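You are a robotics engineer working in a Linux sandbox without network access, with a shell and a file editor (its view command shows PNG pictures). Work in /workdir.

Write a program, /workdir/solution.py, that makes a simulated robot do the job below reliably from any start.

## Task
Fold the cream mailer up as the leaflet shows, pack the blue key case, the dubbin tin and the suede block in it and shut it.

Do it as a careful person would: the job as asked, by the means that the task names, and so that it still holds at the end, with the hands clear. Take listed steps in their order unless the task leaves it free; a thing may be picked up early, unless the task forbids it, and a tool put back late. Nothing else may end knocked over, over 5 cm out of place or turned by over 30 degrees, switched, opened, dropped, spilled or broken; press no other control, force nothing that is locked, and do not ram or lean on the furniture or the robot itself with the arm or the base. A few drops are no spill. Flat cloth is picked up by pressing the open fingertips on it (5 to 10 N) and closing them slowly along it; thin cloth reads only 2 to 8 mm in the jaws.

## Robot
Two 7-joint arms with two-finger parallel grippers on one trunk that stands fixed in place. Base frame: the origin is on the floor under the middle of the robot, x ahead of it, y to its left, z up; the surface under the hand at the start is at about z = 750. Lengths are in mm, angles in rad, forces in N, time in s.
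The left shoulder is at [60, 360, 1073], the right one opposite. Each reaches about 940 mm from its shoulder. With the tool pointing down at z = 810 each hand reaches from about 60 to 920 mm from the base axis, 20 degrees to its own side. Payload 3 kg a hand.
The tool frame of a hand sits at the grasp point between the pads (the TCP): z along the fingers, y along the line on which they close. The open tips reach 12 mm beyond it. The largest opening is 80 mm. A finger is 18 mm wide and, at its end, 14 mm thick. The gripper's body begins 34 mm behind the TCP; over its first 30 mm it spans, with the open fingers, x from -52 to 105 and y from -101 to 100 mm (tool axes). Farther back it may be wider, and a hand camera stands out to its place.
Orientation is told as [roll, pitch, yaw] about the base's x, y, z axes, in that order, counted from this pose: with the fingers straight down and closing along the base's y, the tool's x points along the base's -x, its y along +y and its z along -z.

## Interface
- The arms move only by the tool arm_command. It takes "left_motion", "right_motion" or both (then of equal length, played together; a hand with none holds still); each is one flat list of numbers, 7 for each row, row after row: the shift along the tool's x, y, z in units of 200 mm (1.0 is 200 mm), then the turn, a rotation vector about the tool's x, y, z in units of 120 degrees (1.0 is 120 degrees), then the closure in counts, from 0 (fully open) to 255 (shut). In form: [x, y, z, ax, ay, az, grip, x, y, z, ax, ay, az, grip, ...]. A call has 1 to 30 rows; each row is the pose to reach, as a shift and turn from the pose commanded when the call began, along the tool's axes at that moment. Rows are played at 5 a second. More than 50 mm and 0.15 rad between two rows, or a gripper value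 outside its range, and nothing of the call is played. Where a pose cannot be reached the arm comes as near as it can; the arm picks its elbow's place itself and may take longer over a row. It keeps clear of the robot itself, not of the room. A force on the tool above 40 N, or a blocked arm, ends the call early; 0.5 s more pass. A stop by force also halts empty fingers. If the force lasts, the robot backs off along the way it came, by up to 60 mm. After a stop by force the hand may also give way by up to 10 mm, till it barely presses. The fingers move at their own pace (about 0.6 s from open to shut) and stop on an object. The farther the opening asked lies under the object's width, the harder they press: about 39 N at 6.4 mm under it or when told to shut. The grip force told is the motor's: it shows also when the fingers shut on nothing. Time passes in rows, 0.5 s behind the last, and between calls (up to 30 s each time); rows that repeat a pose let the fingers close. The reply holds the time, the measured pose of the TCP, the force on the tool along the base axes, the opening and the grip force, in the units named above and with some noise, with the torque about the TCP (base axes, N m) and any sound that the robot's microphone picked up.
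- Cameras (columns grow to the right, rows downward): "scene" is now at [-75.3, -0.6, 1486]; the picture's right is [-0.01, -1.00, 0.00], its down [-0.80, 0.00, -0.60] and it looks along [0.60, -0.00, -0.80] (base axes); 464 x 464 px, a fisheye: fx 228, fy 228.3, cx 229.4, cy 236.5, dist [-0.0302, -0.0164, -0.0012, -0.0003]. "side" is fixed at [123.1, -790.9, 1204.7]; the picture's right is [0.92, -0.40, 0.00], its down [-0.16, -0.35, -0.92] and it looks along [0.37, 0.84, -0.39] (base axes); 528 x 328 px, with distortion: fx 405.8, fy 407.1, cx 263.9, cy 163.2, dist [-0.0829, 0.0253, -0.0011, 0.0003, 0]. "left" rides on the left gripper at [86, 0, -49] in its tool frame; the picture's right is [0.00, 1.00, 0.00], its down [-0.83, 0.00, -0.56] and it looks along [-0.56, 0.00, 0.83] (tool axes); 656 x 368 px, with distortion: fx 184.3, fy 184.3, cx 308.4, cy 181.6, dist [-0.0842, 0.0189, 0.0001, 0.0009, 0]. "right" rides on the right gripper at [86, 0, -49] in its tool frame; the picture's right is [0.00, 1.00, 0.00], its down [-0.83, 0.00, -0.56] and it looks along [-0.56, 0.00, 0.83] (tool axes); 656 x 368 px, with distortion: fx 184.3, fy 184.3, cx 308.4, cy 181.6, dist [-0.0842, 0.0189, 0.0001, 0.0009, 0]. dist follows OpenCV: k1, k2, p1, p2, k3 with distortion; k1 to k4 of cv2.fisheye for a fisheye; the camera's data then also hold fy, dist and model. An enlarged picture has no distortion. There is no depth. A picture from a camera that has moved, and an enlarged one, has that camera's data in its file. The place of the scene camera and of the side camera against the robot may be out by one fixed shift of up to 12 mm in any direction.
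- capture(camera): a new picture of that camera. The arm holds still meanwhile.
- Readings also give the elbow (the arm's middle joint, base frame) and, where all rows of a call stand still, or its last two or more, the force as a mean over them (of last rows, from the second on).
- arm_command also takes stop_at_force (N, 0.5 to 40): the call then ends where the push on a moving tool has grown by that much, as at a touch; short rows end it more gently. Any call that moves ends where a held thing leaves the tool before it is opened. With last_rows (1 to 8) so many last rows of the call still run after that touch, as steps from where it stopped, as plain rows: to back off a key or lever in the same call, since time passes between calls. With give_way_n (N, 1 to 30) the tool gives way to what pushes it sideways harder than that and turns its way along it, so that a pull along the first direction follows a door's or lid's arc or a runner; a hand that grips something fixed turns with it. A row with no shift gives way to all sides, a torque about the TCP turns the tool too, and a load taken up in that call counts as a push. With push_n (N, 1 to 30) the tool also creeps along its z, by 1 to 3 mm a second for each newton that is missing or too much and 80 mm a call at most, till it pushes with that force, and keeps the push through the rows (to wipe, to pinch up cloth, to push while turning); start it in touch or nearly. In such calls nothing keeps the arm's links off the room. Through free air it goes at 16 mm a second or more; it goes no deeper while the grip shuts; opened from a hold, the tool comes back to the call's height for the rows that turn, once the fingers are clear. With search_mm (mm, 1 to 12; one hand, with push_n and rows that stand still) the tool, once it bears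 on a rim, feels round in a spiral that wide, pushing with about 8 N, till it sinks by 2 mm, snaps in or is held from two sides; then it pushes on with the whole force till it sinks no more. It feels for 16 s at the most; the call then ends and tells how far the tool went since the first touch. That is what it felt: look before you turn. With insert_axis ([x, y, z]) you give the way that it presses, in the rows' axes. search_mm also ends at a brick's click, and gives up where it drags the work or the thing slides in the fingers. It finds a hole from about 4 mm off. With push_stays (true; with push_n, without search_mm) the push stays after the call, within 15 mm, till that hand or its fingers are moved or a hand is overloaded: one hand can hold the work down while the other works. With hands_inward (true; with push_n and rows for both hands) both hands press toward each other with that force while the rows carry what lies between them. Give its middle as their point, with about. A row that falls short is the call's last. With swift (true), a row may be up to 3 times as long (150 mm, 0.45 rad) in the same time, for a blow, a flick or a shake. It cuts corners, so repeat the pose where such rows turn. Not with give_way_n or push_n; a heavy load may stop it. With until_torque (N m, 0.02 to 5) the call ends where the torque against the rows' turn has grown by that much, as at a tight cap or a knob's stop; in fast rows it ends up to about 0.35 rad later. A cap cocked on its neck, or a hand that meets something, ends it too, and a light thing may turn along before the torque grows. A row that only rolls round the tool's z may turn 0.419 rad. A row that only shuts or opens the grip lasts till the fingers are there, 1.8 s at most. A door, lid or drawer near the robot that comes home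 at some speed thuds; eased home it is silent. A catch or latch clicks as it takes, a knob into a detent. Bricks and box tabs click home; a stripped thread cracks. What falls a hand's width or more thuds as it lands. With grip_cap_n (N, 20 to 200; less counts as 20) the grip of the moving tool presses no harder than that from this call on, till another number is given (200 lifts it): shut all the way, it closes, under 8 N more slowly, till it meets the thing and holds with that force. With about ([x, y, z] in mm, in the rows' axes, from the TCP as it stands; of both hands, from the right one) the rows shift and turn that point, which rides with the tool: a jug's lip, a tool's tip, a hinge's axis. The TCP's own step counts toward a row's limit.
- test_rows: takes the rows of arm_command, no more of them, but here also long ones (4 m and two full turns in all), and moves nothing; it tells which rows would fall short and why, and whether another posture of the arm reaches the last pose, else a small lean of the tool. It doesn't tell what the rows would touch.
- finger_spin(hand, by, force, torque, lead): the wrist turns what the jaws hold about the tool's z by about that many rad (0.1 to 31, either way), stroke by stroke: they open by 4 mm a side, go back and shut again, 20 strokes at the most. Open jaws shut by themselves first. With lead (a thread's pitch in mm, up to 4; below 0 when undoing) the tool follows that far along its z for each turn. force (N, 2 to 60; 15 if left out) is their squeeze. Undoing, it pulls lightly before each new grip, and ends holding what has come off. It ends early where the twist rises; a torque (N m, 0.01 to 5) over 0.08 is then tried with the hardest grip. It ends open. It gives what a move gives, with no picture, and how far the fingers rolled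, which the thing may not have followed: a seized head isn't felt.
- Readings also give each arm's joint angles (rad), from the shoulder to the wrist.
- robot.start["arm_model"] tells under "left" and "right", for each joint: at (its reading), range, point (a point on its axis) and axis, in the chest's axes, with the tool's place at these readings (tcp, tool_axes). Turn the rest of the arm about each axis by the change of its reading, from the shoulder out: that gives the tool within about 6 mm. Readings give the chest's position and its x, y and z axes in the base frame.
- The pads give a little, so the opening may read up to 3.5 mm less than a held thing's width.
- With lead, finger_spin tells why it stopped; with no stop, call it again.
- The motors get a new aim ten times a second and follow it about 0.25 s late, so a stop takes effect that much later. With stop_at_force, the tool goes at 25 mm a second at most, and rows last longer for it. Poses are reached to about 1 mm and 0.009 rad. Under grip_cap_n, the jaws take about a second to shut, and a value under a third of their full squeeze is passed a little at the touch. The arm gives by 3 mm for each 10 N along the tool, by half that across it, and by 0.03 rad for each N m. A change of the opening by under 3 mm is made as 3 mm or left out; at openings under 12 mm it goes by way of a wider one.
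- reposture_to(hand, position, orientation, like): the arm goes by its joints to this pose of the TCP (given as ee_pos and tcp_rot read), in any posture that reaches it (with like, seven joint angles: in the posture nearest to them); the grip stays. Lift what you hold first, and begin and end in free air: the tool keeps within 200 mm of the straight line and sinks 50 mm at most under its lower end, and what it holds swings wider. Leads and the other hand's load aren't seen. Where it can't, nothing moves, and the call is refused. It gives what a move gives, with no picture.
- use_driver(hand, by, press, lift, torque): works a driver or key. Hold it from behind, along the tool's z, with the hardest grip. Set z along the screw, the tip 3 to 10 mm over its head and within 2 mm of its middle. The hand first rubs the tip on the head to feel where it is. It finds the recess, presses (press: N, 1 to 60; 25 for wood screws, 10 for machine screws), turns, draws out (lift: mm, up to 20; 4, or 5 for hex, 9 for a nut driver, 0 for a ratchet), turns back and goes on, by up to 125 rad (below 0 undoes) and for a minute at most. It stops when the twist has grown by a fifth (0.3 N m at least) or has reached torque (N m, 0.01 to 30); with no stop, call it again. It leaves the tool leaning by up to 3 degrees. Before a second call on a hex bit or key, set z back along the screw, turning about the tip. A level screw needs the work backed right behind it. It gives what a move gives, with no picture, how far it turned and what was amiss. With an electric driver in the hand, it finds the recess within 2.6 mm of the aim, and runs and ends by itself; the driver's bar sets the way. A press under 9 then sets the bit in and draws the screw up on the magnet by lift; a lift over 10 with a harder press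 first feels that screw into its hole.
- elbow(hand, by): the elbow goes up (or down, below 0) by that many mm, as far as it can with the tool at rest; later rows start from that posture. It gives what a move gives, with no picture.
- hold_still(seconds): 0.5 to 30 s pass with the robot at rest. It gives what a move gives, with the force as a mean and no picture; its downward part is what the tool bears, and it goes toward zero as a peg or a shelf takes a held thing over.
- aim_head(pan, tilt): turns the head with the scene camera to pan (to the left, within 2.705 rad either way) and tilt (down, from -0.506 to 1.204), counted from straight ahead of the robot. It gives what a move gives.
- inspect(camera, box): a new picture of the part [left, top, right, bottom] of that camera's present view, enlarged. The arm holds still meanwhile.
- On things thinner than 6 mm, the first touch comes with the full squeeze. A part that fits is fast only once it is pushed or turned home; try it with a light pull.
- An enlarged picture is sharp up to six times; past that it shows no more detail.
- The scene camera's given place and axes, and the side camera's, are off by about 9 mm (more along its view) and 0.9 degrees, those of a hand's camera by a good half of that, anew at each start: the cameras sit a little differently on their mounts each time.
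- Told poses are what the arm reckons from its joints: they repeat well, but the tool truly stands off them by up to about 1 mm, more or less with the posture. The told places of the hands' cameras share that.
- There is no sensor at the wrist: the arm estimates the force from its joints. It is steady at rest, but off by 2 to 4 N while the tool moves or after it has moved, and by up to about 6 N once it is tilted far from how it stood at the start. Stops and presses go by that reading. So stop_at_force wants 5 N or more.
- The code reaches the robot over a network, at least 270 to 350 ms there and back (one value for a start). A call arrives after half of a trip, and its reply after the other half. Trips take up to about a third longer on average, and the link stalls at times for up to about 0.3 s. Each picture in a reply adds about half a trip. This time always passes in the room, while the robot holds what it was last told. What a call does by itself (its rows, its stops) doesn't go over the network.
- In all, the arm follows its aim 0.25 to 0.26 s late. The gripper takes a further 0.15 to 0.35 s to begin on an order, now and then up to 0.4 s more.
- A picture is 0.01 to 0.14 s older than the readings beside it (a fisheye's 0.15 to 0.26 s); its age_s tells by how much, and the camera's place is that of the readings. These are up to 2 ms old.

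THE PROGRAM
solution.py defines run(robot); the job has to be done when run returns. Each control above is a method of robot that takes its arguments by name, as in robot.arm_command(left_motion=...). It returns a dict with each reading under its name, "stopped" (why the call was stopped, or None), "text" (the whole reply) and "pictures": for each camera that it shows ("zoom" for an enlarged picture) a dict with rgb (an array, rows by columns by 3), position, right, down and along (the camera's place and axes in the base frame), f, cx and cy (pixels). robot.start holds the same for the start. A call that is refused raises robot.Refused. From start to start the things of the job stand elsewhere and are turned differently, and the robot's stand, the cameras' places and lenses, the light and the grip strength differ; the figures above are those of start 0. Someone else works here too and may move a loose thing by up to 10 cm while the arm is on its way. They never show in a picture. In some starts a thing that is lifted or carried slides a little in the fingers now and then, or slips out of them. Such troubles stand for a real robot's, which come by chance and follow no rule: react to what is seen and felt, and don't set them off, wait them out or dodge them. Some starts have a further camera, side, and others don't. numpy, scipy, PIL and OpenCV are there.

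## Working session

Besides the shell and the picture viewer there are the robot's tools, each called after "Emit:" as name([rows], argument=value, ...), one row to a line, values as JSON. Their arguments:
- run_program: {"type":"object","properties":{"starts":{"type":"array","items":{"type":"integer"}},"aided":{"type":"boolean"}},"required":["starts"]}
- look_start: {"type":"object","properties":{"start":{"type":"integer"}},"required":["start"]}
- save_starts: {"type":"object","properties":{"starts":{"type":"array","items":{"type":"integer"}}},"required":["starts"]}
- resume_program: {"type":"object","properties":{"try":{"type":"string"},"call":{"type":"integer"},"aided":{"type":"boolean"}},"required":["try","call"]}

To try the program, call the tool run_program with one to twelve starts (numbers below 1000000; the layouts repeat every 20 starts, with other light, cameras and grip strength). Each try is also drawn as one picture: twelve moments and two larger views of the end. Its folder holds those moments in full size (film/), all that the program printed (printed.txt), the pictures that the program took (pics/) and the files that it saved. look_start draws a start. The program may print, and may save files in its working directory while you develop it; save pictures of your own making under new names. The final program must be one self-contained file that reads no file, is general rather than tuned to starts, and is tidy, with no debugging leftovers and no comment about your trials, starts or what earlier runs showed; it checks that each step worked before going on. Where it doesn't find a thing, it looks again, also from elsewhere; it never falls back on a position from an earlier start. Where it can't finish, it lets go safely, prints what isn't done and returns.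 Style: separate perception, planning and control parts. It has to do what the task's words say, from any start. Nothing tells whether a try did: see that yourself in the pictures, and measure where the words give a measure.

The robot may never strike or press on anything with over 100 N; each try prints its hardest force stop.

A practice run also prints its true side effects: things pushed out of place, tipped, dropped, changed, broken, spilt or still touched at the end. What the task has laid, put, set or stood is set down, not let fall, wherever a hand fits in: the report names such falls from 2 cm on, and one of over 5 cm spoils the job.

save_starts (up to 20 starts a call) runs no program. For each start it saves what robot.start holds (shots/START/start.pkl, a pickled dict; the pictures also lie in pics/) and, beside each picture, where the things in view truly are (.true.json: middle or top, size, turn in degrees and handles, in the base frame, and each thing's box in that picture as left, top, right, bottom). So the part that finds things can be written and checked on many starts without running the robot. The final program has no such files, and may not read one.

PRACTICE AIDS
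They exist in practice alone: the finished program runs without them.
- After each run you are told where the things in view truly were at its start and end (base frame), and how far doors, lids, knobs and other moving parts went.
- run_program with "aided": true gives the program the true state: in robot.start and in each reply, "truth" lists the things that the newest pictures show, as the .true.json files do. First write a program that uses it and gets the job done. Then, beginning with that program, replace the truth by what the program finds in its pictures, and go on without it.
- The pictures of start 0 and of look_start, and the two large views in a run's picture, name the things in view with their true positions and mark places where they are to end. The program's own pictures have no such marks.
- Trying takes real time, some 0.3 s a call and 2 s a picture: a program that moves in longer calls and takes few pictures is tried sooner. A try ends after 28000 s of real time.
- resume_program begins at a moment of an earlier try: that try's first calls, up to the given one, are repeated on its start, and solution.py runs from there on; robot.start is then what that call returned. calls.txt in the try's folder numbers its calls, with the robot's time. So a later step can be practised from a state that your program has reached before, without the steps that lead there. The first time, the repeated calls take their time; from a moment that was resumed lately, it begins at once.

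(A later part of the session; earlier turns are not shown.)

```bash
cd /workdir && cat src/c_planning.py
```

```text
# =================================================================================================
# Planning: the use of the table
# =================================================================================================

CLEAR_OF_BOX = 260.0    # a hand works freely this far to the side of the mailer's middle
SHOULDER = np.array([60.0, 360, 1073])
CAMERA_SWEEP = {'right': 270.0, 'left': 90.0}   # middle of the azimuths that each wrist reaches


def standby(hand):
    """High beside the work, hiding none of it and with the camera on it."""
    return Aim(np.array([480.0, -300 * SIDE[hand], 1150]), tool(CAMERA_SWEEP[hand], -15), 80)


def over_blank(hand, blank, azimuth):
    x, y, _ = blank.to_world(BLANK_MIDDLE)
    return aim((x + 55 * cos(azimuth) - 15, y - 160 * SIDE[hand], TABLE_Z + 210), tool(azimuth), 80)


def route(hand, start, goal, leaflet=None):
    """The way between two aims that turns the wrist round the side it can go, off the leaflet."""
    first, last = (wrap(azimuth_of(target) - CAMERA_SWEEP[hand]) for target in (start, goal))
    halfway = between(start, goal, np.linalg.norm(goal.tcp - start.tcp) / 2 + 1e-3, np.inf)[0]
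    corners = [start, goal]
    if abs(first - last) > 150:
        corners.insert(1, halfway._replace(axes=tool(CAMERA_SWEEP[hand] + (first + last) / 2)))
    way = through(corners, 39, 7.9)
    if leaflet is not None:
        room = min(25, *(clearance(end, leaflet) - 1 for end in (start, goal)))
        for index in range(len(way) - 1):
            while clearance(way[index], leaflet) < room:
                way[index] = moved(way[index], -8 * X)
    return way + [goal]


def overreach(hand, target):
    """By how much the flange is too near its shoulder, or too far, at and just above an aim."""
    flanges = [drawn_back(target, FLANGE + by).tcp for by in (0, 100)]
    spans = np.linalg.norm(flanges - SHOULDER * (1, -SIDE[hand], 1), axis=1)
    return max(0, 340 - spans.min(), spans.max() - 745)


def standby_postures(hand, arm, posture):
    """The postures in which an arm can wait at its standby, the one nearest to `posture` first."""
    postures = np.array([posture])
    tcp, axes, _, _ = arm.forward(postures)
    for step in route(hand, Aim(tcp[0], axes[0], 80), standby(hand)):
        postures, _ = arm.toward(postures, step)
    return arm.swings(postures[0], standby(hand))


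def ranked_postures(hand, arm, postures, aims, other_arm):
    """Unlike postures at the standby, by the strain of going from there through some aims and back.

    Strain is a joint near its end, a forearm near the other arm or an elbow near the trunk. The
    first of the postures is the present one and the second the natural one; both are preferred.
    """
    way = (route(hand, standby(hand), aims[0]) + through(aims, 40, 10)
           + route(hand, aims[-1], standby(hand)))
    strain, moving = 0, postures
    for step in way:
        moving, miss = arm.toward(moving, step)
        forearm = arm.spine(moving)[:, :7]
        gap = np.linalg.norm(forearm[:, :, None] - other_arm, axis=-1).min(axis=(1, 2))
        elbow, wrist = forearm[:, 0], forearm[:, -1]
        strain = np.maximum(strain, np.column_stack([
            13 - arm.room(moving), 5 * miss, (200 - gap) / 4, (-130 - elbow[:, 0]) / 8,
            (150 - wrist[:, 0]) / 4, (200 + SIDE[hand] * elbow[:, 1]) / 40]))
    cost = (strain ** 2).sum(1) / 8 + 3 * np.linalg.norm(postures - postures[1], axis=1)
    cost[0] -= 1
    ranked = []
    for posture in postures[np.argsort(cost)]:
        if all(np.linalg.norm(posture - better) > 0.7 for better in ranked):
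            ranked.append(posture)
    return ranked


def work_places(bench):
    """Where the blank lies to have its back raised, and where the rest is done."""
    middle = (bench.left + bench.right) / 2
    y = float(np.clip(0, middle - 60, middle + 60))
    near = max(min(bench.foot_at([y - 90, y + 90]).min() - 372, 430), bench.front + 58)
    far = min(bench.foot_at([y - 200, y + 200]).min() - 225, max(near + 40, 490))
    off_left_shoulder = np.clip(345 - near, 0, 50)
    return Frame(min(near, far), y - off_left_shoulder, SQUARE), Frame(far, y, SQUARE)


def slide_path(start, goal, bench):
    """Poses that take the flat blank to its goal, off the leaflet and on the table."""
    outline = np.vstack([FLAT_OUTLINE, [(x, -160, 0) for x in (-70, 70)]])
    spin = wrap(goal.yaw - start.yaw)
    first, last = start.to_world(BLANK_MIDDLE), goal.to_world(BLANK_MIDDLE)
    path = []
    for share in np.linspace(0, 1, int(abs(spin) / 8 + np.linalg.norm(last - first) / 40) + 2):
        yaw = start.yaw + share * spin
        pose = Frame(*(first + share * (last - first) - turn(Z, yaw) @ BLANK_MIDDLE)[:2], yaw)
        if abs(spin) > 40:
            pose.x += max(0, bench.front - pose.to_world(FLAT_OUTLINE)[:, 0].min())
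        x, y, _ = pose.to_world(outline).T
        by_leaflet = (y > bench.foot[0, 1] - 40) & (y < bench.foot[1, 1] + 40)
        pose.x -= np.max((x + 30 - bench.foot_at(y))[by_leaflet], initial=0)
        path.append(pose)
    return path + [goal]


def split_path(path):
    """Cut a path into legs that a wrist can turn through without a new grip."""
    if abs(wrap(path[-1].yaw - path[0].yaw)) <= 125:
        return [path]
    cut = next(i for i, pose in enumerate(path) if abs(wrap(path[-1].yaw - pose.yaw)) < 100)
    return [path[:cut + 1], path[cut:]]


def finely(path):
    """Poses along a path at which no part of the blank moves fast, easing in and out."""
    poses = np.array([(pose.x, pose.y, pose.yaw) for pose in path])
    poses[:, 2] = np.unwrap(poses[:, 2], period=360)
    steps = np.diff(poses, axis=0)
    along = np.r_[0, np.cumsum(np.hypot(*steps[:, :2].T) + 4.4 * np.abs(steps[:, 2]) + 1e-6)]
    count = int(along[-1] / 24) + 1
    stops = np.r_[0, 0.3, 1:count, count - 0.3, count] / count * along[-1]
    return [Frame(*(np.interp(stop, along, column) for column in poses.T)) for stop in stops]


def front_grip(mailer, goal_yaw):
    """The hand for the front wall of a turned blank, and whether it is used turned round."""
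    spin = wrap(goal_yaw - mailer.yaw)
    hand = 'left' if mailer.to_world((0, -60, 0))[1] > 40 else 'right'
    azimuth = mailer.yaw + (180 if hand == 'left' else 0)
    return hand, abs(wrap(azimuth + spin / 2 - CAMERA_SWEEP[hand])) > 90


def thing_points(name, thing):
    length, width = THING_SIZE[name]
    share = 0.7 if length == width else 1.0
    return thing.to_world([(x * length * share, y * width * share, z)
                           for x in np.linspace(-0.5, 0.5, 9) for y in np.linspace(-0.5, 0.5, 5)
                           for z in (8, THING_HEIGHT)])


def card_points(mailer):
    return np.array([a + (b - a) * share for outline in mailer.outlines()
                     for a, b in zip(outline, np.roll(outline, 1, axis=0))
                     for share in np.linspace(0, 1, 12)])


# A way to take a thing: the aim with open jaws, the thing's size between them, and how easy it is.
Grasp = namedtuple('Grasp', 'open span merit')


def choose_grasp(hand, name, thing, obstacles, to_pack):
    """The grasp with the most room. To be packed, a thing is held upright and across its width."""
    length, width = THING_SIZE[name]
    options = []
    for heading in range(0, 360, 30 if length == width else 90):
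        azimuth, span = thing.yaw + heading, length if heading % 180 else width
        if abs(wrap(azimuth - CAMERA_SWEEP[hand])) > 125 or span > (width if to_pack else 65):
            continue
        for lean in (0,) if to_pack else (0, -20, 20, -35, 35):
            target = aim(thing.to_world((0, 0, 4.5 + 9 * abs(sin(lean)))), tool(azimuth, lean),
                         min(80, span + 24))
            room = min(clearance(drawn_back(target, by), obstacles) for by in (0, 30, 65, 100))
            merit = (min(room, 15) - overreach(hand, target) / 3 - abs(lean) / 10
                     - abs(wrap(azimuth - 180)) / 60 - (span - width) / 8)
            options.append(Grasp(target, span, merit))
    return max(options, key=lambda grasp: grasp.merit)


def parking_room(name, xy, swept, work, bench, others):
    """How far places on the table are from everything that a waiting thing must keep off."""
    radius = np.hypot(*THING_SIZE[name]) / 2 - 4
    x, y = xy.T
    room = [KDTree(swept[:, :2]).query(xy)[0] - radius - 15,
            np.abs(y - work.y) - CLEAR_OF_BOX,
            x - bench.front - radius - 10,
            np.minimum(y - bench.right, bench.left - y) - THING_SIZE[name][1] / 2 - 15]
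    room += [np.hypot(x - other.x, y - other.y) - radius - 55 for other in others]
    return np.min(room, axis=0)


def parking_aim(hand, name, grasp, swept, work, bench, others):
    """Where to put a held thing down: the nearest place out of the way that is easy to fetch from."""
    edge = bench.left if hand == 'left' else bench.right
    xy = np.array([(x, y) for x in np.arange(bench.front, work.x + 300, 10)
                   for y in np.linspace(work.y, edge, 45)])
    room = parking_room(name, xy, swept, work, bench, others)
    leaflet, tip, lean = bench.leaflet_points(), tip_of(grasp.open), lean_of(grasp.open)
    azimuths = [180, CAMERA_SWEEP[hand]]
    fetched = azimuths if grasp.span == THING_SIZE[name][1] else azimuths[::-1]
    cost = np.hypot(*(xy - tip[:2]).T) + 50 * np.maximum(0, 12 - room)
    for x, y in xy[np.argsort(cost)]:
        for azimuth, later in zip(azimuths, fetched):
            goal = aim((x, y, tip[2] + 0.5), tool(azimuth, lean), 0)
            fetch = aim((x, y, tip[2]), tool(later), 80)
            if not overreach(hand, goal) + overreach(hand, fetch) and min(
                    clearance(target, leaflet) for target in (goal, drawn_back(goal, 100), fetch)) > 30:
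                return goal


# =================================================================================================
# Planning: strokes
#
# A stroke is a list of aims in the mailer's frame, written for the right hand. The left hand
# plays its mirror image.
# =================================================================================================

def press_flat():
    """Hold the blank down by the flat side wall."""
    axes = tool(0, -12)
    return [aim((211, 0, z), axes, 70, camera_side=8) for z in (70, 9, 9, 6, 4.5, 3, 1.5, 0, -1.5)]


def over_floor(mailer):
    """The space that a hand needs to work over the middle of the mailer."""
    return mailer.to_world([(x, y, z) for x in (-40, 40) for y in (-120, -40, 40)
                            for z in (220, 320, 420)])


def lift_off(held):
    return [moved(held, 10 * Z), moved(held, 120 * Z)]


class Pry:
    """Lifting a flap by its edge.

    One fingertip lies against the edge while the other presses the card behind the crease. The
    jaws squeeze lightly and the hand rocks on the pressing finger, so that the edge goes up with it.
    """
    # The flap's direction, its crease, its length and the place along it for the fingers.
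    FLAPS = {'front': (-1, -56.5, 60.3, -35), 'tuck': (1, 227, 54, -20)}
    PRESS = 26.0        # N on the card
    SQUEEZE = 12.5      # N on the edge; with much more the pressing finger skids

    def __init__(self, flap, angle=0.0):
        self.out, self.crease, self.length, self.x = self.FLAPS[flap]
        self.reach, height = self.length * cos(angle), self.length * sin(angle)
        self.flat = height < 4
        self.behind = min(17, 76 - self.reach)
        self.raised = max(0, height - 9)
        self.slant = np.degrees(np.arcsin(self.raised / (self.reach + self.behind + 11)))

    def look(self):
        return aim((self.x + 50, self.crease + self.out * 10, 150), tool(0), 80)

    def straddle(self):
        width = self.reach + self.behind

        def at(gap, z, tilt):
            return aim((self.x, self.crease + self.out * (self.reach + gap), z + self.raised),
                       tool(0, 0, self.out * (tilt + self.slant)), width, -self.out * width / 2)

        return ([at(6, z, -3.5) for z in (60, 7, 7, 4.5, 3, 2)] + [at(gap, 1, -3.5) for gap in (4, 2, 0)]
                + [at(-2, *step) for step in ((0.8, -3), (0.5, -2), (-0.5, -1), (-2.5, 0.5),
                                              (-5, 1), (-5, 1))])

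    def rocked(self, held, angle):
        pivot = held.tcp + held.axes @ (0, self.out * (held.width / 2 + 11), 9)
        return swung(held, pivot, X, self.out * angle)

    def easing(self, force):
        """The shift that leaves the right press and next to no drag on the card."""
        return (force - (0, 2 * self.out, self.PRESS)) * (0.13, 0.13, 0.38)

    def levelling(self, measured):
        """The rocking that brings the free fingertip to just above the table."""
        below = self.out * measured.axes[2, 1] * (measured.width + 14)
        if not self.flat or 1.45 < below < 1.9:
            return 0.0
        return min(0.5, np.degrees((below - 1.7) / (measured.width + 14)))

    def tilts(self):
        """The rocking that lifts the flap, in legs between which the squeeze is topped up."""
        legs = ((2, 5, 8, 12, 16), (19, 22), (25, 28), (31, 34))
        return [[max(0, tilt - self.slant) for tilt in leg] for leg in legs if leg[-2] > self.slant]

    def lifted(self, held, angle):
        return moved(self.rocked(held, angle),
                     -self.out * 3 * np.radians(angle) * Y - min(angle / 12, 1.5) * Z)

    def leave(self, held):
        return [jaws(moved(held, z * Z), held.width + 4) for z in (5, 12, 18)] + [
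            aim((self.x, self.crease + self.out * (self.length - 36), 45), tool(0), 78), self.look()]


def front_spot(x, up, angle):
    return spot('front', x, -56.5 - up, angle)


def hook_front(angle):
    """Get a pad under the lifted front wall and close the jaws until it stands between them."""
    x, edge = -35, front_spot(0, 60.3, angle)[1]

    def under(y, z, width):
        return aim((x, y, z), tool(0), width, across=width / 2)

    def holding(fold, up=46, width=None):
        natural = (PAD + BOARD * cos(fold)) * cos(fold) / sin(fold) + BOARD * sin(fold)
        target = aim(front_spot(x, up, fold), tool(0), natural, across=natural / 2, up=PAD)
        return target if width is None else jaws(target, width)

    return ([under(edge - 6, z, 62) for z in (60, 10, 10, 4.5)] + [under(edge + 8, 4.5, 48)] * 4
            + [holding(fold) for fold in (35, 35, 45, 45, 45, 58, 58, 75, 75, 75)]
            + [holding(90, width=0)] * 4 + [holding(90, up, 0) for up in (39, 33, 33)])


def bend_front(held):
    """Bend the pinched front wall inward and let it go where it will stay."""
    pivot = np.array([0, -56.5, BOARD / 2])
    stroke = [swung(held, pivot, X, 90 - fold) for fold in (100, 110, 120, 122, 122, 90, 80, 64)]
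    return stroke + [jaws(stroke[-1], 40)] * 2 + [jaws(moved(stroke[-1], 60 * Z), 40)]


def pinch_front(angle, x, lean, up):
    """Take the standing front wall between the jaws."""
    def at(fold, along, width):
        middle = (front_spot(x, along, fold) + 1.5 * np.array([0, sin(fold), cos(fold)]))
        return aim(middle, tool(0, lean), width)

    first = at(angle, up + 12, 54)
    above = [drawn_back(first, by) for by in (85, 15)]
    return above + [first, at((angle + 90) / 2, up, 54)] + [at(90, up, 0)] * 5


def unpinch(held, width):
    return [jaws(held, width)] * 3 + [jaws(drawn_back(held, 100), width)]


def crease_front(angle):
    """Push the front wall far inward: the way in, the last steps and the way out."""
    def at(fold, above=0):
        return aim(front_spot(35, 52, fold) + above * Z, tool(0, 0, np.clip(97 - fold, 0, 33)),
                   30, across=15)

    folds = [angle - 8] + list(np.linspace(angle, 130, 9))
    return ([at(angle - 8, 40)], [at(fold) for fold in folds],
            [at(fold) for fold in (138, 144, 150, 155)],
            [at(130), at(110), at(97)] + [aim((35, -62, z), tool(0), 30) for z in (60, 110)])


def raise_back(tuck):
    """Hook the tuck flap and swing the lid up, then push the back wall far inward."""
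    x = 20

    def point(along, back, lid, flap=0):
        y = 56.5 + along
        name = 'back' if y < 117.3 else 'lid' if y < 227 else 'tuck'
        return spot(name, x, y, *(back, lid, flap)[:('back', 'lid', 'tuck').index(name) + 1])

    def rear(place, width, tilt=0, up=0.0):
        return aim(place, tool(0, 0, tilt), width, across=-width / 2, up=up)

    def shut(along, back, lid, tilt):
        return aim(point(along, back, lid), tool(0, 0, tilt), 0, across=12)

    edge = point(224.8, 0, 0, tuck)[1]
    hook = [rear((x, edge + 7, z), 58, -2) for z in (60, 6, 6, 3, 1.2)]
    hook += [rear((x, edge - 3, 1.2), 58, -2)] * 3 + [rear((x, edge - 9, 3), 58)]
    swing = [rear(point(209, back, min(10, back + 4), tuck + 6), 44 if back > 4 else 58, 0, 17.5)
             for back in (0, 3, 6, 10, 15, 22, 30, 38, 45, 52, 60, 68, 75)]
    swing += [rear(point(along, back, 10, tuck + 5), 44, tilt)
              for back, tilt, along in ((85, -5, 196), (95, -15, 196), (105, -28, 198),
                                        (112, -37, 200), (118, -42, 200))]
    swing += [rear(point(200, 118, 10, tuck + 5), width, -42) for width in (33, 22, 11, 0, 0, 0)]
    push = [shut(165, 118, 8, -42), shut(125, 120, 6, -42), shut(85, 124, 3, -38),
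            shut(54, 130, 0, -28)]
    steps = [shut(53, back, 0, -20) for back in (138, 144, 150, 155)]
    away = [shut(53, 135, 0, -25), shut(55, 115, 0, -40), shut(60, 95, 0, -52),
            aim((x, 142, 102), tool(0, 0, -40), 0), aim((210, 150, 200), tool(0), 0)]
    return hook + swing, push, steps, away


# Fold of a back ear, and with it the hand's azimuth, lean and tilt and the height of the touch.
BACK_EAR_TURN = np.array([(-5, 18, -28, 2, 29), (25, 0, -29, 0, 29), (55, -17, -30, -2, 29),
                          (85, -35, -26, -6, 32), (100, -48, -20, -8, 35), (115, -60, -15, -7, 36),
                          (130, -70, -12, -5, 36), (145, -82, -11, -3, 36), (160, -90, -12, -6, 35)])


def fold_back_ear(back):
    """Sweep the ear round with one finger of the open hand: the way in, the sweep, the way out."""
    def at(fold, offset=(0, 0, 0), wall=78):
        azimuth, lean, tilt, up = (np.interp(fold, BACK_EAR_TURN[:, 0], column)
                                   for column in BACK_EAR_TURN.T[1:])
        return aim(spot('right back ear', 130, 56.5 + up, wall, fold) + offset,
                   tool(azimuth, lean, tilt), 76, across=-38, up=3, camera_side=-8)

    return ([at(-5, offset, min(back, 78)) for offset in ((55, 8, 90), (35, 8, 4), (0, 7, 0))],
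            [at(fold) for fold in (-5, 10, 25, 40, 55, 70, 85, 100, 115, 130, 140, 148, 155, 155, 155)],
            [at(140), at(125), at(110), at(100, (0, -5, 10)), at(100, (0, -10, 50)),
             aim((150, -50, 130), tool(-60), 76)])


def fold_front_ear():
    """Sweep the ear round with the shut fingers: the way in, the sweep, the way out."""
    def at(fold, offset=(0, 0, 0)):
        axes = tool(-90, np.interp(fold, (0, 45, 100), (-22, -18, 0)),
                    np.interp(fold, (0, 45, 100, 140), (0, -25, -26, -14)))
        touch = spot('right front ear', 130, -56.5 - np.interp(fold, (0, 90), (24, 28)), 76, fold)
        return aim(touch + offset, axes, 0, across=14 * np.clip(4 * sin(fold), -1, 1), up=4,
                   camera_side=-9 * np.clip(4 * cos(fold), -1, 1))

    return ([at(0, (0, -25, 80)), at(0, (0, -14, 0))],
            [at(fold) for fold in (0, 15, 30, 45, 60, 75, 90, 105, 120, 135, 150, 160, 160, 160)],
            [at(140), at(120), at(100), at(85), at(80, (6, 0, 50)),
             aim((200, -40, 140), tool(-80), 0)])


def tip_blank(held, angles):
    """With the front wall in the jaws, lift the far side of the blank."""
    return [swung(held, np.array([93.0, 0, 0]), Y, angle) for angle in angles]


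def at_wall(point, tilt, width, across=0.0, up=0.0):
    return aim(np.add(point, (0, -10, 0)), tool(-90, 0, -tilt), width, across, up)


def wall_spot(along, *folds):
    return spot('right inner', 161 + along, 0, *folds)


def ramp(point):
    """The shut fingers, slanted so that a side wall rides up on them."""
    return at_wall(point, 42, 0, 16, 12)


def beside_wall():
    return aim((250, -20, 160), tool(-90), 0)


def raise_wall():
    """From under the side wall, stand it up."""
    return ([ramp(wall_spot(57.5, *folds)) for folds in ((35, 4, 3), (45, 5, 4), (53, 6, 5))]
            + [at_wall(wall_spot(45, *folds), tilt, 0, 14)
               for folds, tilt in (((65, 6, 5), 42), ((78, 6, 5), 38), ((90, 8, 6), 32))])


def lower_wall():
    return (raise_wall()[-2:2:-1] + [at_wall(wall_spot(45, fold, 0, 0), 42, 0, 14)
                                     for fold in (55, 42, 35)]
            + [ramp((235, 0, 66)), beside_wall()])


def raise_wall_again(outer):
    start = np.clip(outer - 8, 25, 70)
    first = at_wall(wall_spot(45, start, 0, 0), 42, 0, 14)
    return [moved(first, 40 * X), first] + [
        at_wall(wall_spot(45, *folds), tilt, 0, 14)
        for folds, tilt in (((45, 0, 0), 42), ((60, 0, 0), 42), ((75, 3, 2), 38), ((90, 8, 6), 32))
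        if folds[0] > start]


def roll_wall():
    """Bend the top of the side wall over, then close the jaws to bring the inner wall down."""
    def inside(top, inner, along, tilt):
        point = wall_spot(along, 90, top, inner)
        width = (95.2 - point[0] - PAD * min(0, sin(tilt))) / cos(tilt)
        return at_wall(point, tilt, width, width / 2)

    over = [at_wall(wall_spot(45, 90, top, inner), tilt, width, 14 + width / 2)
            for top, inner, tilt, width in ((15, 8, 28, 16), (22, 10, 25, 32), (30, 10, 22, 48),
                                            (45, 10, 20, 52), (60, 10, 17, 52), (72, 10, 14, 52))]
    down = [inside(*step) for step in ((88, 12, 37, 8), (94, 22, 39, 2), (96, 34, 40, -4),
                                       (96, 46, 40, -8), (96, 56, 40, -8), (96, 62, 40, -8))
            for _ in range(2)]
    sweep = [jaws(at_wall((94.7, 0, 45.5), tilt, width, -width / 2, PAD), told)
             for width, tilt, told in ((23, -8, 18), (21, -6, 15), (19, -4, 12), (17, -2, 12),
                                       (15, 0, 7), (13, 1, 7), (11, 1, 3), *[(9.4, 0, 3)] * 3)]
    return over, down, sweep


def astride_wall(z, width):
    """Over the rolled wall, whose top meets the palm when the tips are about 18 mm up."""
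    return at_wall((89.8, 0, z), 0, width)


def clear_wall():
    return [astride_wall(20, 50)] * 3 + [astride_wall(30, 50), at_wall((100, -10, 110), 0, 50)]


def to_level():
    """Turn the hand from pointing down to pointing at the mailer's side."""
    return [aim((200, -40, 200), tool(-90), 80), aim((190, 0, 150), tool(180, 86), 80)]


def square_walls():
    """Press on the ears' upper corners and draw them together, which stands both walls upright."""
    def at(x, z, width):
        return aim((x, 0, z), tool(180, 87), width, camera_side=-9)

    return ([at(140, 85, 80), at(100, 72, 80), at(88, 67, 80)],
            [at(88, z, width) for z, width in ((64, 80), (62, 80), (61, 72), (60, 64), (59, 56),
                                               (58, 48), (57, 40), (56.5, 40), (56.5, 40))])


def leave_walls():
    return [aim((x, 0, z), tool(180, 87), width, camera_side=-9)
            for x, z, width in ((88, 66, 40), (100, 74, 60), (150, 90, 80))] + to_level()[::-1]


# Where each thing goes along the mailer, and the tilt of the hand that keeps its palm off the walls.
BERTHS = {'blue key case': (-42, -12), 'dubbin tin': (41, 12), 'suede block': (0, 0)}


def gateway(side):
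    """A point on the way between the box and a thing that passes in front of the lid's wings."""
    return aim((side * CLEAR_OF_BOX, -30, 95), tool(-90), 0)


def into_box(x, tilt):
    """The way down to where a thing is let go, off the front wall; the palm just clears the walls."""
    def at(share, y, z, lean):
        return aim((share * x, y, z), tool(-90, lean, tilt), 0)

    return [at(0.6, -30, 85, -8), at(0.6, 0, 80, -8), at(0.6, 0, 62, -8), at(0.85, 0, 45, -4),
            at(1, 1, 28, 0), at(1, 5, 23.5, 0)]


LID_UP = 88.7           # fold of the back wall in the finished tray


def lid_direction(angle):
    return np.array([0, cos(angle), sin(angle)])


def lid_point(x, along, lid=0.0):
    return (np.array([x, 56.5, BOARD / 2]) + 60.8 * lid_direction(LID_UP)
            + along * lid_direction(LID_UP + lid))


def fold_flap(crease, outward, axes, first, last, radius, slant=0.0):
    """Fold a flap of the upright lid with the leading finger, ending with the jaws astride it."""
    inward = lid_direction(LID_UP + 90)
    leading = np.sign(axes[:, 1] @ inward)

    def face(fold, along):
        return (crease + along * (cos(fold) * outward + sin(fold) * inward)
                + BOARD / 2 * (sin(fold) * outward - cos(fold) * inward))

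    def at(fold, width, offset=0.0):
        back = FINGER if fold < 90 + slant else 0
        return aim(face(fold, radius + back * cos(slant)) + offset, axes, width,
                   across=leading * (width / 2 + back))

    def squeezing(fold):
        span = ((face(fold, radius) - crease) @ inward + BOARD / 2) / cos(slant)
        return at(fold, max(0, span + np.interp(fold, (120, 150), (6, 0))))

    folds = [fold for fold in (100, 112, 124, 135, 146, 157, 168, 175) if fold <= last]
    first = min(first, 65)
    behind = 16 * (sin(first) * outward - cos(first) * inward)
    return ([at(first, 0, behind + 60 * outward), at(first, 0, behind)],
            [at(*step) for step in zip(np.linspace(first, 88, 7), (0, 10, 20, 30, 38, 38, 38))]
            + [squeezing(fold) for fold in folds + folds[-1:] * 3])


def beside_wing():
    return [aim((220, -30, 170), tool(-90), 0), aim((220, 40, 150), tool(180, 80), 0)]


def fold_wing(angle):
    return fold_flap(lid_point(82, 62), X, tool(180, 80), angle, 175, 27)


def leave_wing(held):
    return [jaws(moved(held, offset), width)
            for offset, width in (((0, -8, 0), 25), ((0, -15, 0), 42), ((20, -15, 0), 42),
                                  ((130, -15, 0), 42))]


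def lean_on_wall():
    """Hold the box down by the top of its side wall, clear of the lid."""
    return [aim((x, -8, z), tool(180, 83), 64, camera_side=-9)
            for x, z in ((150, 90), (96, 72), (90.5, 68), (90.5, 68), (90.5, 64), (90.5, 62),
                         (90.5, 60), (90.5, 60))]


def over_tuck():
    return [aim((200, 20, 270), tool(-90), 0), aim((100, 60, 280), tool(0), 0)]


def fold_tuck(angle):
    return fold_flap(lid_point(30, 109.7), lid_direction(LID_UP), turn(X, -25) @ tool(0),
                     angle, 112, 25, 25)


def lid_and_tuck(lid, tuck, tilt, wider=0.0):
    """One fingertip on the lid and the other on the tuck flap, holding their angle."""
    crease, heading = lid_point(30, 109.7, lid), LID_UP + lid
    axes = turn(X, tilt) @ tool(0)
    touch = (crease + 25 * lid_direction(heading + tuck)
             + BOARD / 2 * lid_direction(heading + tuck - 90))
    inward = lid_direction(heading + 90)
    width = ((touch - crease) @ inward + BOARD / 2) / (axes[:, 1] @ inward)
    return aim(touch - width * axes[:, 1], axes, width + wider, across=-(width + wider) / 2)


def lower_lid():
    """Bring the tuck flap in behind the front wall, then let it go and press the lid home."""
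    return ([lid_and_tuck(lid, 112, lid - 25) for lid in (*range(0, 31, 5), 38, 46, 54, 60, 66, 72)],
            [lid_and_tuck(lid, 112, tilt, wider)
             for lid, tilt, wider in ((72, 47, 10), (73, 44, 22), (76, 38, 26), (80, 32, 26),
                                      (85, 28, 26), (89, 25, 26), (92, 25, 26), (93, 25, 26))])
```

```bash
cd /workdir && cat src/a_geometry.py
```

```text
"""Fold a roll-end mailer from its flat blank, pack three things in it and shut it.

The program has four parts: geometry (the blank and the hand), perception (what the pictures
show), planning (where to work and how each stroke runs) and control (moving and checking).
Lengths are in mm and angles in degrees.
"""
import re
from collections import namedtuple
from contextlib import suppress
from dataclasses import dataclass, field, replace
from itertools import product

import cv2
import numpy as np
from scipy.spatial import KDTree
from scipy.spatial.transform import Rotation

# =================================================================================================
# Geometry
# =================================================================================================

TABLE_Z = 750.0
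TIP = 12.0              # the fingertips reach this far beyond the tool point
PAD = 18.0              # height and width of a finger pad
FINGER = 14.0           # thickness of a fingertip
FLANGE = 207.0          # the arm's last link begins this far behind the tool point
BOARD = 3.0             # thickness of the card
THING_HEIGHT = 17.0
X, Y, Z = np.eye(3)
HANDS = ('left', 'right')
OTHER = {'left': 'right', 'right': 'left'}
SIDE = {'left': -1, 'right': 1}
SQUARE = -90.0          # yaw of a mailer whose front wall faces the robot

THING_SIZE = {'blue key case': (95, 50), 'dubbin tin': (48, 48), 'suede block': (62, 30)}


def sin(angle):
    return np.sin(np.radians(angle))


def cos(angle):
    return np.cos(np.radians(angle))


def wrap(angle, low=-180.0):
    return (angle - low) % 360 + low


def turn(axis, angle):
    return Rotation.from_rotvec(np.radians(angle) * np.asarray(axis, float)).as_matrix()


def rectangle(x0, x1, y0, y1):
    return [(x0, y0), (x1, y0), (x1, y1), (x0, y1)]


# A panel of the flat blank. The mailer's frame has its origin under the middle of the floor,
# x toward the right wall and y toward the lid. `outward` points from the crease into the panel.
Panel = namedtuple('Panel', 'parent crease outward outline')


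def blank_panels():
    ear = [(90, 59.8), (136.8, 59.8), (142.3, 64.5), (142.3, 99.3), (116.5, 113.9), (90, 115.7)]
    wing = [(82, 120), (90, 121.8), (98.3, 124.9), (107, 131), (115.6, 139.7), (123.8, 150.8),
            (133.9, 165.3), (133.9, 202.2), (82, 221)]
    tuck = [(-77.5, 227), (77.5, 227), (77.5, 260), (72, 275.4), (56, 282), (-56, 282),
            (-72, 275.4), (-77.5, 260)]
    inner = [(161, -54), (220.4, -51), (220.4, 51), (161, 54)]
    panels = {
        'floor': Panel(None, None, None, rectangle(-93.2, 93.2, -56.5, 56.5)),
        'front': Panel('floor', (0, -56.5), (0, -1), rectangle(-90, 90, -117.4, -56.5)),
        'back': Panel('floor', (0, 56.5), (0, 1), rectangle(-90, 90, 56.5, 117.3)),
        'lid': Panel('back', (0, 117.3), (0, 1), rectangle(-82, 82, 117.3, 227)),
        'tuck': Panel('lid', (0, 227), (0, 1), tuck)}
    for side, sign in SIDE.items():
        for name, parent, crease, outline in (
                ('front ear', 'front', 90, [(x, -y) for x, y in ear]),
                ('back ear', 'back', 90, ear),
                ('wing', 'lid', 82, wing),
                ('outer', 'floor', 93.2, rectangle(93.2, 154.2, -58, 58)),
                ('top', f'{side} outer', 154.2, rectangle(154.2, 161, -54, 54)),
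                ('inner', f'{side} top', 161, inner)):
            panels[f'{side} {name}'] = Panel(parent, (sign * crease, 0), (sign, 0),
                                             [(sign * x, y) for x, y in outline])
    return panels


PANELS = blank_panels()
FLAT_OUTLINE = np.array([(x, y, 0) for panel in PANELS.values() for x, y in panel.outline])
BLANK_MIDDLE = np.array([0, 70.0, 0])


def hinge(name, angle):
    """The 4 x 4 motion of a panel against its parent."""
    panel = PANELS[name]
    motion = np.eye(4)
    if panel.parent and angle:
        pivot = np.array([*panel.crease, BOARD / 2])
        motion[:3, :3] = turn((panel.outward[1], -panel.outward[0], 0), angle)
        motion[:3, 3] = pivot - motion[:3, :3] @ pivot
    return motion


def spot(name, x, y, *angles):
    """Where a point on the outside of a panel is, given the folds from the floor out to it."""
    point = np.array([x, y, 0, 1.0])
    for angle in reversed(angles):
        point = hinge(name, angle) @ point
        name = PANELS[name].parent
    return point[:3]


@dataclass
class Frame:
    """A place on the table with a heading."""
    x: float
    y: float
    yaw: float

    @property
    def origin(self):
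        return np.array([self.x, self.y, TABLE_Z])

    @property
    def axes(self):
        return turn(Z, self.yaw)

    def to_world(self, points):
        return np.asarray(points, float) @ self.axes.T + self.origin

    def to_local(self, points):
        return (np.asarray(points, float) - self.origin) @ self.axes


@dataclass
class Mailer(Frame):
    folds: dict = field(default_factory=lambda: dict.fromkeys(PANELS, 0.0))

    def folded(self, folds):
        return replace(self, folds={**self.folds, **folds})

    def motions(self):
        """For each panel, the motion from the flat blank's coordinates to the world."""
        place = np.eye(4)
        place[:3, :3], place[:3, 3] = self.axes, self.origin
        motions = {None: place}
        for name, panel in PANELS.items():
            motions[name] = motions[panel.parent] @ hinge(name, self.folds[name])
        return np.array([motions[name] for name in PANELS])

    def outlines(self):
        return [np.array([(x, y, BOARD / 2, 1) for x, y in panel.outline]) @ motion[:3].T
                for panel, motion in zip(PANELS.values(), self.motions())]


# What a hand is told: its tool point, its axes and the opening of its jaws.
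Aim = namedtuple('Aim', 'tcp axes width')


def tool(azimuth, lean=0.0, tilt=0.0):
    """Axes of a hand that points down with its camera toward `azimuth`.

    `lean` swings the fingers toward the camera's side, `tilt` swings them along the jaws' line.
    """
    return turn(Z, azimuth) @ turn(Y, -lean) @ turn(X, tilt) @ np.diag([1.0, -1, -1])


def aim(point, axes, width, across=0.0, up=0.0, camera_side=0.0):
    """The aim that puts a place on the fingers, counted from between the tips, at `point`."""
    return Aim(np.asarray(point, float) - axes @ (camera_side, across, TIP - up), axes, width)


def tip_of(target):
    return target.tcp + TIP * target.axes[:, 2]


def moved(target, by):
    return target._replace(tcp=target.tcp + by)


def drawn_back(target, by):
    return moved(target, -by * target.axes[:, 2])


def jaws(target, width):
    return target._replace(width=width)


def swung(target, pivot, axis, angle):
    rotation = turn(axis, angle)
    return Aim(pivot + rotation @ (target.tcp - pivot), rotation @ target.axes, target.width)


def between(first, last, longest, widest):
    """Evenly spaced aims after `first` and up to `last`, with steps no longer or wider than given."""
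    shift = last.tcp - first.tcp
    spin = Rotation.from_matrix(first.axes.T @ last.axes).as_rotvec(degrees=True)
    count = int(max(np.linalg.norm(shift) / longest, np.linalg.norm(spin) / widest) - 1e-6) + 1
    return [Aim(first.tcp + share * shift, first.axes @ turn(spin, share), last.width)
            for share in np.arange(1, count + 1) / count]


def through(aims, longest, widest):
    return [step for ends in zip(aims, aims[1:]) for step in between(*ends, longest, widest)]


def mirrored(target):
    mirror = np.diag([-1.0, 1, 1])
    return Aim(mirror @ target.tcp, mirror @ target.axes @ np.diag([1.0, -1, 1]), target.width)


def flipped(target):
    """The same fingers in the same places, with the camera on the other side."""
    return target._replace(axes=target.axes @ np.diag([-1.0, -1, 1]))


def azimuth_of(target):
    return np.degrees(np.arctan2(target.axes[0, 1], -target.axes[1, 1]))


def lean_of(target):
    return np.degrees(np.arcsin(np.clip(target.axes[2, 0], -1, 1)))


def placed(frame, target):
    return Aim(frame.to_world(target.tcp), frame.axes @ target.axes, target.width)


def unplaced(frame, target):
    return Aim(frame.to_local(target.tcp), frame.axes.T @ target.axes, target.width)


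def hand_boxes(width):
    """Middles and half sizes of boxes that cover a hand, in its tool frame."""
    boxes = [(-31, 31, -101, 101, -100, -34), (-52, 52, -45, 45, -100, -34),
             (52, 105, -25, 25, -88, -34), (-50, 50, -50, 50, -320, -100)]
    for sign in (-1, 1):
        for near, far, z0, z1 in ((0, 14, -6, 12), (6, 26, -34, -6)):
            boxes.append((-9, 9, *sorted((sign * (width / 2 + near), sign * (width / 2 + far))),
                          z0, z1))
    boxes = np.array(boxes, float)
    return (boxes[:, ::2] + boxes[:, 1::2]) / 2, (boxes[:, 1::2] - boxes[:, ::2]) / 2


def clearance(target, points):
    """The least distance from a hand to some points."""
    middles, halves = hand_boxes(target.width)
    outside = np.abs(((points - target.tcp) @ target.axes)[:, None] - middles) - halves
    distance = np.linalg.norm(np.maximum(outside, 0), axis=2) + np.minimum(outside.max(2), 0)
    return distance.min()


@dataclass
class Bench:
    """The table and the leaflet that stands on it."""
    front: float        # x of the near edge
    right: float        # y of the side edges
    left: float
    foot: np.ndarray    # the two ends of the leaflet's lower edge, the right one first

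    def foot_at(self, y):
        """The x of the leaflet's lower edge, or of its nearer end."""
        return np.interp(y, self.foot[:, 1], self.foot[:, 0])

    def patches(self):
        """Middles of overlapping parts of the table that cover all of it."""
        return [np.array([self.front + x, y, TABLE_Z]) for x in (210, 440)
                for y in np.linspace(self.right + 170, self.left - 170, 3)[[0, 2, 1]]]

    def leaflet_points(self):
        along = self.foot[1] - self.foot[0]
        behind = np.array([along[1], -along[0]]) / np.linalg.norm(along)
        sheet = [(0.21 * z, z) for z in range(0, 291, 15)]
        prop = [(depth, 0) for depth in range(20, 141, 20)]
        return np.array([(*(self.foot[0] + share * along + depth * behind), TABLE_Z + z)
                         for share in np.linspace(0, 1, 36) for depth, z in sheet + prop])


class Arm:
    """The joints of one arm. A posture is a row of seven angles in rad; many are moved at once."""

    def __init__(self, model, chest):
        self.points, self.tcp = np.add(model['point'], chest), np.add(model['tcp'], chest)
        self.axes, self.tool_axes = np.array(model['axis']), np.array(model['tool_axes']).T
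        self.zero, self.ranges = np.array(model['at']), np.array(model['range']).T

    def forward(self, postures):
        """Tool points, tool axes, Jacobians (lengths in units of 300 mm) and the joints' places."""
        rotation, shift, points, axes = np.eye(3)[None], np.zeros(3), [], []
        for point, axis, angles in zip(self.points, self.axes, (postures - self.zero).T):
            rotation, place = (rotation @ Rotation.from_rotvec(np.outer(angles, axis)).as_matrix(),
                               rotation @ point + shift)
            shift = place - rotation @ point
            points.append(rotation @ point + shift)
            axes.append(rotation @ axis)
        tcp = rotation @ self.tcp + shift
        jacobian = np.dstack([np.cross(axes, tcp - points) / 300, axes]).transpose(1, 2, 0)
        return tcp, rotation @ self.tool_axes, jacobian, points

    def spine(self, postures):
        """Points along the arm: elbow to wrist (the first seven), on to the flange and the palm."""
        tcp, axes, _, joints = self.forward(postures)
        flange = tcp - FLANGE * axes[..., 2]
        palm = [tcp + axes @ (0, across, -67) for across in (-70, 0, 70)]
        return np.stack([*np.linspace(joints[3], joints[4], 7), *np.linspace(flange, palm[1], 3),
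                         *palm], axis=1)

    def toward(self, postures, target):
        """The postures after the least motion to a near aim, and by how many mm they miss it."""
        for _ in range(8):
            tcp, axes, jacobian, _ = self.forward(postures)
            spin = Rotation.from_matrix(target.axes @ axes.transpose(0, 2, 1)).as_rotvec()
            error = np.hstack([(target.tcp - tcp) / 300, spin])[..., None]
            if np.abs(error).max() < 0.003:
                break
            across = jacobian.transpose(0, 2, 1)
            step = across @ np.linalg.solve(jacobian @ across + 1e-3 * np.eye(6), error)
            postures = postures + np.clip(step[..., 0], -0.4, 0.4)
        return postures, 300 * np.linalg.norm(error, axis=(1, 2))

    def room(self, postures):
        """About how many degrees are left to each joint's end, and to a singular posture."""
        to_ends = np.degrees(np.minimum(postures - self.ranges[0], self.ranges[1] - postures))
        stiffest = np.linalg.svd(self.forward(postures)[2], compute_uv=False)[:, -1]
        return np.column_stack([to_ends, 100 * stiffest])

    def swings(self, posture, target):
        """The postures at an aim with the elbow swung round either way from the given one."""
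        postures, last = np.array([posture, posture]), None
        found = [posture]
        for _ in range(12):
            idle = np.linalg.svd(self.forward(postures)[2])[2][:, -1]
            last = idle * np.array([[1], [-1]]) if last is None else idle * np.sign(
                (idle * last).sum(1, keepdims=True))
            postures, _ = self.toward(postures + 0.2 * last, target)
            found += list(postures)
        return np.array(found)
```

```bash
cd /workdir && cat dev/aid.py && cat dev/show.py && ls runs/053_start48 runs/053_start48/* | head -40
```

```text
# ---------------------------------------------------------------- development aid
import pickle, sys, time, base64, traceback
TRUE_NAMES={'back wall':'back','front wall':'front','lid':'lid','tuck flap':'tuck'}
SHORT={'back':'B','front':'F','lid':'L','tuck':'T'}
for _s in HANDS:
    for _a,_b,_c in (('inner wall','inner','I'),('outer wall','outer','O'),('wall top','top','T'),('lid wing','wing','W'),('back ear','back ear','b'),('front ear','front ear','f')):
        TRUE_NAMES[f'{_s} {_a}']=f'{_s} {_b}'; SHORT[f'{_s} {_b}']=_s[0]+_c
LOG=open('log.txt','w'); CALLS=open('calls.pkl','wb')
def log(*a): print(*a,file=LOG,flush=True)
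def fm(a,d=0): return '('+' '.join('%.*f'%(d,x) for x in a)+')'
class Spy:
    def __init__(s,robot):
        s.r=robot; s.start=robot.start; s.Refused=robot.Refused; s.n=CALL0; s.true={}; s.fresh={}; s.job=None; s.t=0; s.note(robot.start)
    def note(s,r):
        s.t=r.get('time_s',s.t)
        s.fresh={}
        for t in r.get('truth',[]) or []:
            n=t['name'].replace('cream mailer','').strip(); s.fresh[TRUE_NAMES.get(n,n)]=t
        s.true.update(s.fresh)
    def __getattr__(s,name):
        def call(**kw):
            if name in('arm_command','reposture_to'): before=(dict(s.job.arms.told),{h:np.array(s.job.arms.posture(h)) for h in HANDS})
            r=getattr(s.r,name)(**kw); s.n+=1; s.note(r)
            if name in('arm_command','reposture_to'): pickle.dump((s.n,name,kw,{h:tuple(a) for h,a in before[0].items()},before[1],{k:v for k,v in r.items() if k not in('pictures','truth')}),CALLS); CALLS.flush()
            if name=='test_rows' and 'short' in r['text']: log('#%d test'%s.n,r['text'][:170])
            if name=='reposture_to': log('#%d %.0fs reposture'%(s.n,s.t),kw['hand'],fm(np.degrees(before[1][kw['hand']])),fm(np.degrees(kw['like'])),fm(np.degrees(r[kw['hand']+'_joint angles'])),r['stopped'] or '')
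            if name=='arm_command':
                f=sys._getframe(1); tags=[]
                while f:
                    if f.f_code.co_name not in ('attempt','play','travel','call','set_out','prepare','pinch','<lambda>','until','run','_run','press','send') and f.f_globals is globals(): tags.append('%s:%d'%(f.f_code.co_name,f.f_lineno))
                    f=f.f_back
                m=s.job.mailer or Frame(0,0,0); o=''
                for h in HANDS:
                    if h+'_motion' in kw or abs(r[h+'_contact_force'][2])>8:
                        R=Rotation.from_euler('xyz',r[h+'_tcp_rot']).as_matrix()@tool(180)
                        o+=' %s%s%s w%.1f'%(h[0].upper(),fm(m.to_local(np.array(r[h+'_ee_pos'])+12*R[:,2]),1),fm(np.array(r[h+'_contact_force'])@m.axes),r[h+'_grip_width'])+(' g%.0f'%r[h+'_finger_force'] if r[h+'_finger_force']>1.5 else '')
                        q=np.array(r[h+'_joint angles']); g=s.job.arms.models[h].ranges; mg=np.degrees(np.minimum(q-g[0],g[1]-q))
                        if mg.min()<10: o+=' j%d:%d'%(mg.argmin()+1,mg.min())
                tm=s.fresh.get('')
                if tm: o+=' | %s y%.0f t%s'%(fm(m.to_local(tm['centre'])),wrap(tm['yaw']-m.yaw),tm['tilt'])
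                o+=' '+' '.join('%s=%d'%(SHORT[n],s.fresh[n]['now']) for n in SHORT if n in s.fresh and abs(s.fresh[n]['now'])>.9)
                ex=[l[:150] for l in r['text'].split('\n') if any(k in l for k in ('heard','sound','leant','out of reach'))]
                log('#%d %.0fs %s%s'%(s.n,s.t,tags[0] if tags else '',o),*ex,('!! '+r['stopped'][:90]) if r['stopped'] else '')
            return r
        return call
    def mailer(s,old):
        m=s.true['']; PV={'back':(0,56.5),'front':(0,-56.5),'left outer':(-93.2,0),'right outer':(93.2,0)}
        ok=[n for n in PV if n in s.true and s.stamp(n)]
        A=np.array([(0,0)]+[PV[n] for n in ok],float); B=np.array([m['centre'][:2]]+[s.true[n]['pivot'][:2] for n in ok],float); a=A-A.mean(0); b=B-B.mean(0); y=m['yaw']
        if len(A)>3: y+=np.clip(wrap(np.degrees(np.arctan2((a[:,0]*b[:,1]-a[:,1]*b[:,0]).sum(),(a*b).sum()))-y),-.5,.5)*.6
        o=B.mean(0)-turn(Z,y)[:2,:2]@A.mean(0)
        return Mailer(o[0],o[1],y,{n:(float(s.true[n]['now']) if n in s.true else old.folds[n]) for n in PANELS})
    def stamp(s,n): return n in s.now
def dump(tag,**k):
    pickle.dump(k,open('%03d_%s.pkl'%(SPY.n,tag),'wb'))
def pack_views(views):
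    return [(v.camera,{k:(cv2.imencode('.png',x)[1] if k=='rgb' else x) for k,x in v.picture.items()},[tuple(h) for h in v.hands]) for v in views]
_view=Eyes.view
def view(self,camera,picture):
    SPY.now=getattr(SPY,'now',set())|set(SPY.fresh); return _view(self,camera,picture)
Eyes.view=view
def plain(m): return (m.x,m.y,m.yaw,dict(m.folds))
def show_fit(tag,est,true):
    log('   %s at %s'%(tag,fm((est.x,est.y,est.yaw),1)),*(['err',fm((*true.to_local(est.origin)[:2],wrap(est.yaw-true.yaw)),1)] if true else []),' '.join('%s=%d'%(SHORT[n],est.folds[n])+('[%+d]'%(est.folds[n]-true.folds[n]) if true and n in SPY.now and abs(est.folds[n]-true.folds[n])>2.5 else '') for n in SHORT if abs(est.folds[n])>1.5 or true and abs(true.folds[n])>2.5))
_fit,_calibrate,_locate,_look,_closeup=fit_mailer,calibrate,Job.locate,Job.look,Eyes.closeup
def look(self,*a,**k):
    SPY.now=set(); _look(self,*a,**k)
def closeup(self,*a,**k):
    SPY.view=_closeup(self,*a,**k); return SPY.view
def fit_mailer(guess,views,loose):
    true=SPY.mailer(guess) if '' in SPY.true else None
    t=time.process_time(); est=true if CHEAT else _fit(guess,views,loose)
    if SAVE: dump('look',guess=plain(guess),loose=loose,views=pack_views(views),true=true and plain(true),fresh=SPY.now,raw=SPY.true,mounts=SPY.job.eyes.mounts,est=plain(est))
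    show_fit('look %.0fs s%.2f'%(time.process_time()-t,share_shown(est,views)),est,None if CHEAT else true); return est
def calibrate(blank,views):
    true=SPY.mailer(blank) if '' in SPY.true else None
    if SAVE: dump('calib',guess=plain(blank),views=pack_views(views),true=true and plain(true),raw=SPY.true,overview=pack_views([SPY.job.eyes.wholes['scene'][0]]))
    est=_calibrate(blank,views)
    show_fit('calib s%.2f'%share_shown(est,views),est,true); return est
def locate(self,name,camera='scene'):
    n=SPY.n; f=_locate(self,name,camera); t=SPY.true.get(name)
    if SAVE: dump('thing',name=name,views=pack_views([SPY.view]),raw=SPY.true,mailer=plain(self.mailer),est=(f.x,f.y,f.yaw))
    log('   %s by %s(%d) at %s'%(name,camera,SPY.n-n,fm((f.x,f.y,f.yaw))),*(['err',fm((f.x-t['centre'][0],f.y-t['centre'][1],(f.yaw-t['yaw']+90)%180-90),1),'z',t['centre'][2]-750,'tilt',t['tilt'],'local',fm(self.mailer.to_local(t['centre'])[:2])] if t else [])); return f
Job.look,Job.locate,Eyes.closeup=look,locate,closeup
_let_go=Job.let_go
def let_go(self):
    log('TROUBLE',repr(sys.exc_info()[1])[:150]); print('trouble at',SPY.n,str(sys.exc_info()[1])[:60]); _let_go(self)
Job.let_go=let_go
def state(job):
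    return dict(mailer=plain(job.mailer),locked=job.locked,bench=(job.bench.front,job.bench.right,job.bench.left,job.bench.foot),things={n:(t.x,t.y,t.yaw) for n,t in job.things.items()},
        told={h:tuple(a) for h,a in job.arms.told.items()},mounts=job.eyes.mounts,true=SPY.true,reading={k:v for k,v in job.arms.reading.items() if k not in('pictures','truth')},
        wholes={c:({k:(x.shape if k=='rgb' else x) for k,x in v.picture.items()},a and tuple(a)) for c,(v,a) in job.eyes.wholes.items()})
def run(robot):
    global SPY
    SPY=Spy(robot); SPY.now=set()
    if STATE:
        st=pickle.loads(base64.b64decode(STATE)); pics={c:{**p,'rgb':np.zeros(p['rgb'],np.uint8)} for c,(p,a) in st['wholes'].items()}
        SPY.start={**st['reading'],'pictures':pics}
    job=SPY.job=Job(SPY)
    if STATE:
        job.mailer=Mailer(*st['mailer']);job.locked=st.get("locked",set()); job.bench=Bench(*st['bench']); job.near,job.far=work_places(job.bench); job.arms.leaflet=job.bench.leaflet_points(); job.things={n:Frame(*t) for n,t in st['things'].items()}
        job.arms.told={h:Aim(*a) for h,a in st['told'].items()}; job.eyes.mounts=st['mounts']; SPY.true={**st['true'],**SPY.true}
        job.eyes.wholes={c:(View(c,pics[c]),a and Aim(*a)) for c,(p,a) in st['wholes'].items()}
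    t0=time.time()
    for i,(name,step) in list(enumerate(job.steps()))[FIRST:LAST]:
        log('== STEP %d %s (call %d)'%(i,name,SPY.n))
        if i: pickle.dump((SPY.n,state(job)),open('state%d.pkl'%i,'wb'))
        try:
            if e:=attempt(job,step): log('FAILED',repr(e)); print('FAILED step',i,str(e)[:100],'call',SPY.n); return
        except Exception:
            log(traceback.format_exc()); print(traceback.format_exc()[-600:]); return
        if i==0: log('   bench',fm((job.bench.front,job.bench.right,job.bench.left,*job.bench.foot.ravel())),'near',fm((job.near.x,job.near.y)),'far %.0f'%job.far.x)
    pickle.dump((SPY.n,state(job)),open('state%d.pkl'%(i+1),'wb'))
    print('OK %.0f s, real %.0f s'%(SPY.t,time.time()-t0))
exec(open('/workdir/dev/ds.py').read())
# show.py RUN:CALL[:views] ...   (chained estimate if there, else logged estimate; suffix t = truth, n = none)
ims=[]
for a in sys.argv[1:]:
    r,c,*o=a.split(':'); o=o[0] if o else '012'; f=glob.glob('/workdir/runs/%s/%03d_look.pkl'%(r,int(c)))[0]; D=load(f)
    g,e,mounts=load(f+'.est') if os.path.exists(f+'.est') else (D['guess'],D['est'],D['mounts'])
    vs=unpack(D['views'],mounts); m=Mailer(*(D['true'] if 't' in o else e)); print(a,D['loose'],[v.camera for v in vs])
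    for i,v in enumerate(vs):
        if str(i) in o: ims.append(np.clip(v.picture['rgb']*1.3,0,255).astype(np.uint8) if 'n' in o else overlay(v,m))
sheet(ims,'a.png',1800)
runs/053_start48/011_calib.pkl
runs/053_start48/016_thing.pkl
runs/053_start48/018_thing.pkl
runs/053_start48/020_thing.pkl
runs/053_start48/024_thing.pkl
runs/053_start48/030_thing.pkl
runs/053_start48/034_thing.pkl
runs/053_start48/040_thing.pkl
runs/053_start48/047_look.pkl
runs/053_start48/061_look.pkl
runs/053_start48/067_look.pkl
runs/053_start48/080_look.pkl
runs/053_start48/091_look.pkl
runs/053_start48/098_look.pkl
runs/053_start48/104_look.pkl
runs/053_start48/109_look.pkl
runs/053_start48/127_look.pkl
runs/053_start48/130_look.pkl
runs/053_start48/136_look.pkl
runs/053_start48/146_look.pkl
runs/053_start48/152_look.pkl
runs/053_start48/164_look.pkl
runs/053_start48/170_look.pkl
runs/053_start48/182_look.pkl
runs/053_start48/188_look.pkl
runs/053_start48/203_look.pkl
runs/053_start48/218_look.pkl
runs/053_start48/225_look.pkl
runs/053_start48/231_look.pkl
runs/053_start48/236_look.pkl
runs/053_start48/250_look.pkl
runs/053_start48/260_look.pkl
runs/053_start48/277_look.pkl
runs/053_start48/287_look.pkl
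runs/053_start48/293_look.pkl
runs/053_start48/311_look.pkl
runs/053_start48/332_look.pkl
runs/053_start48/350_look.pkl
runs/053_start48/368_look.pkl
runs/053_start48/389_look.pkl
```

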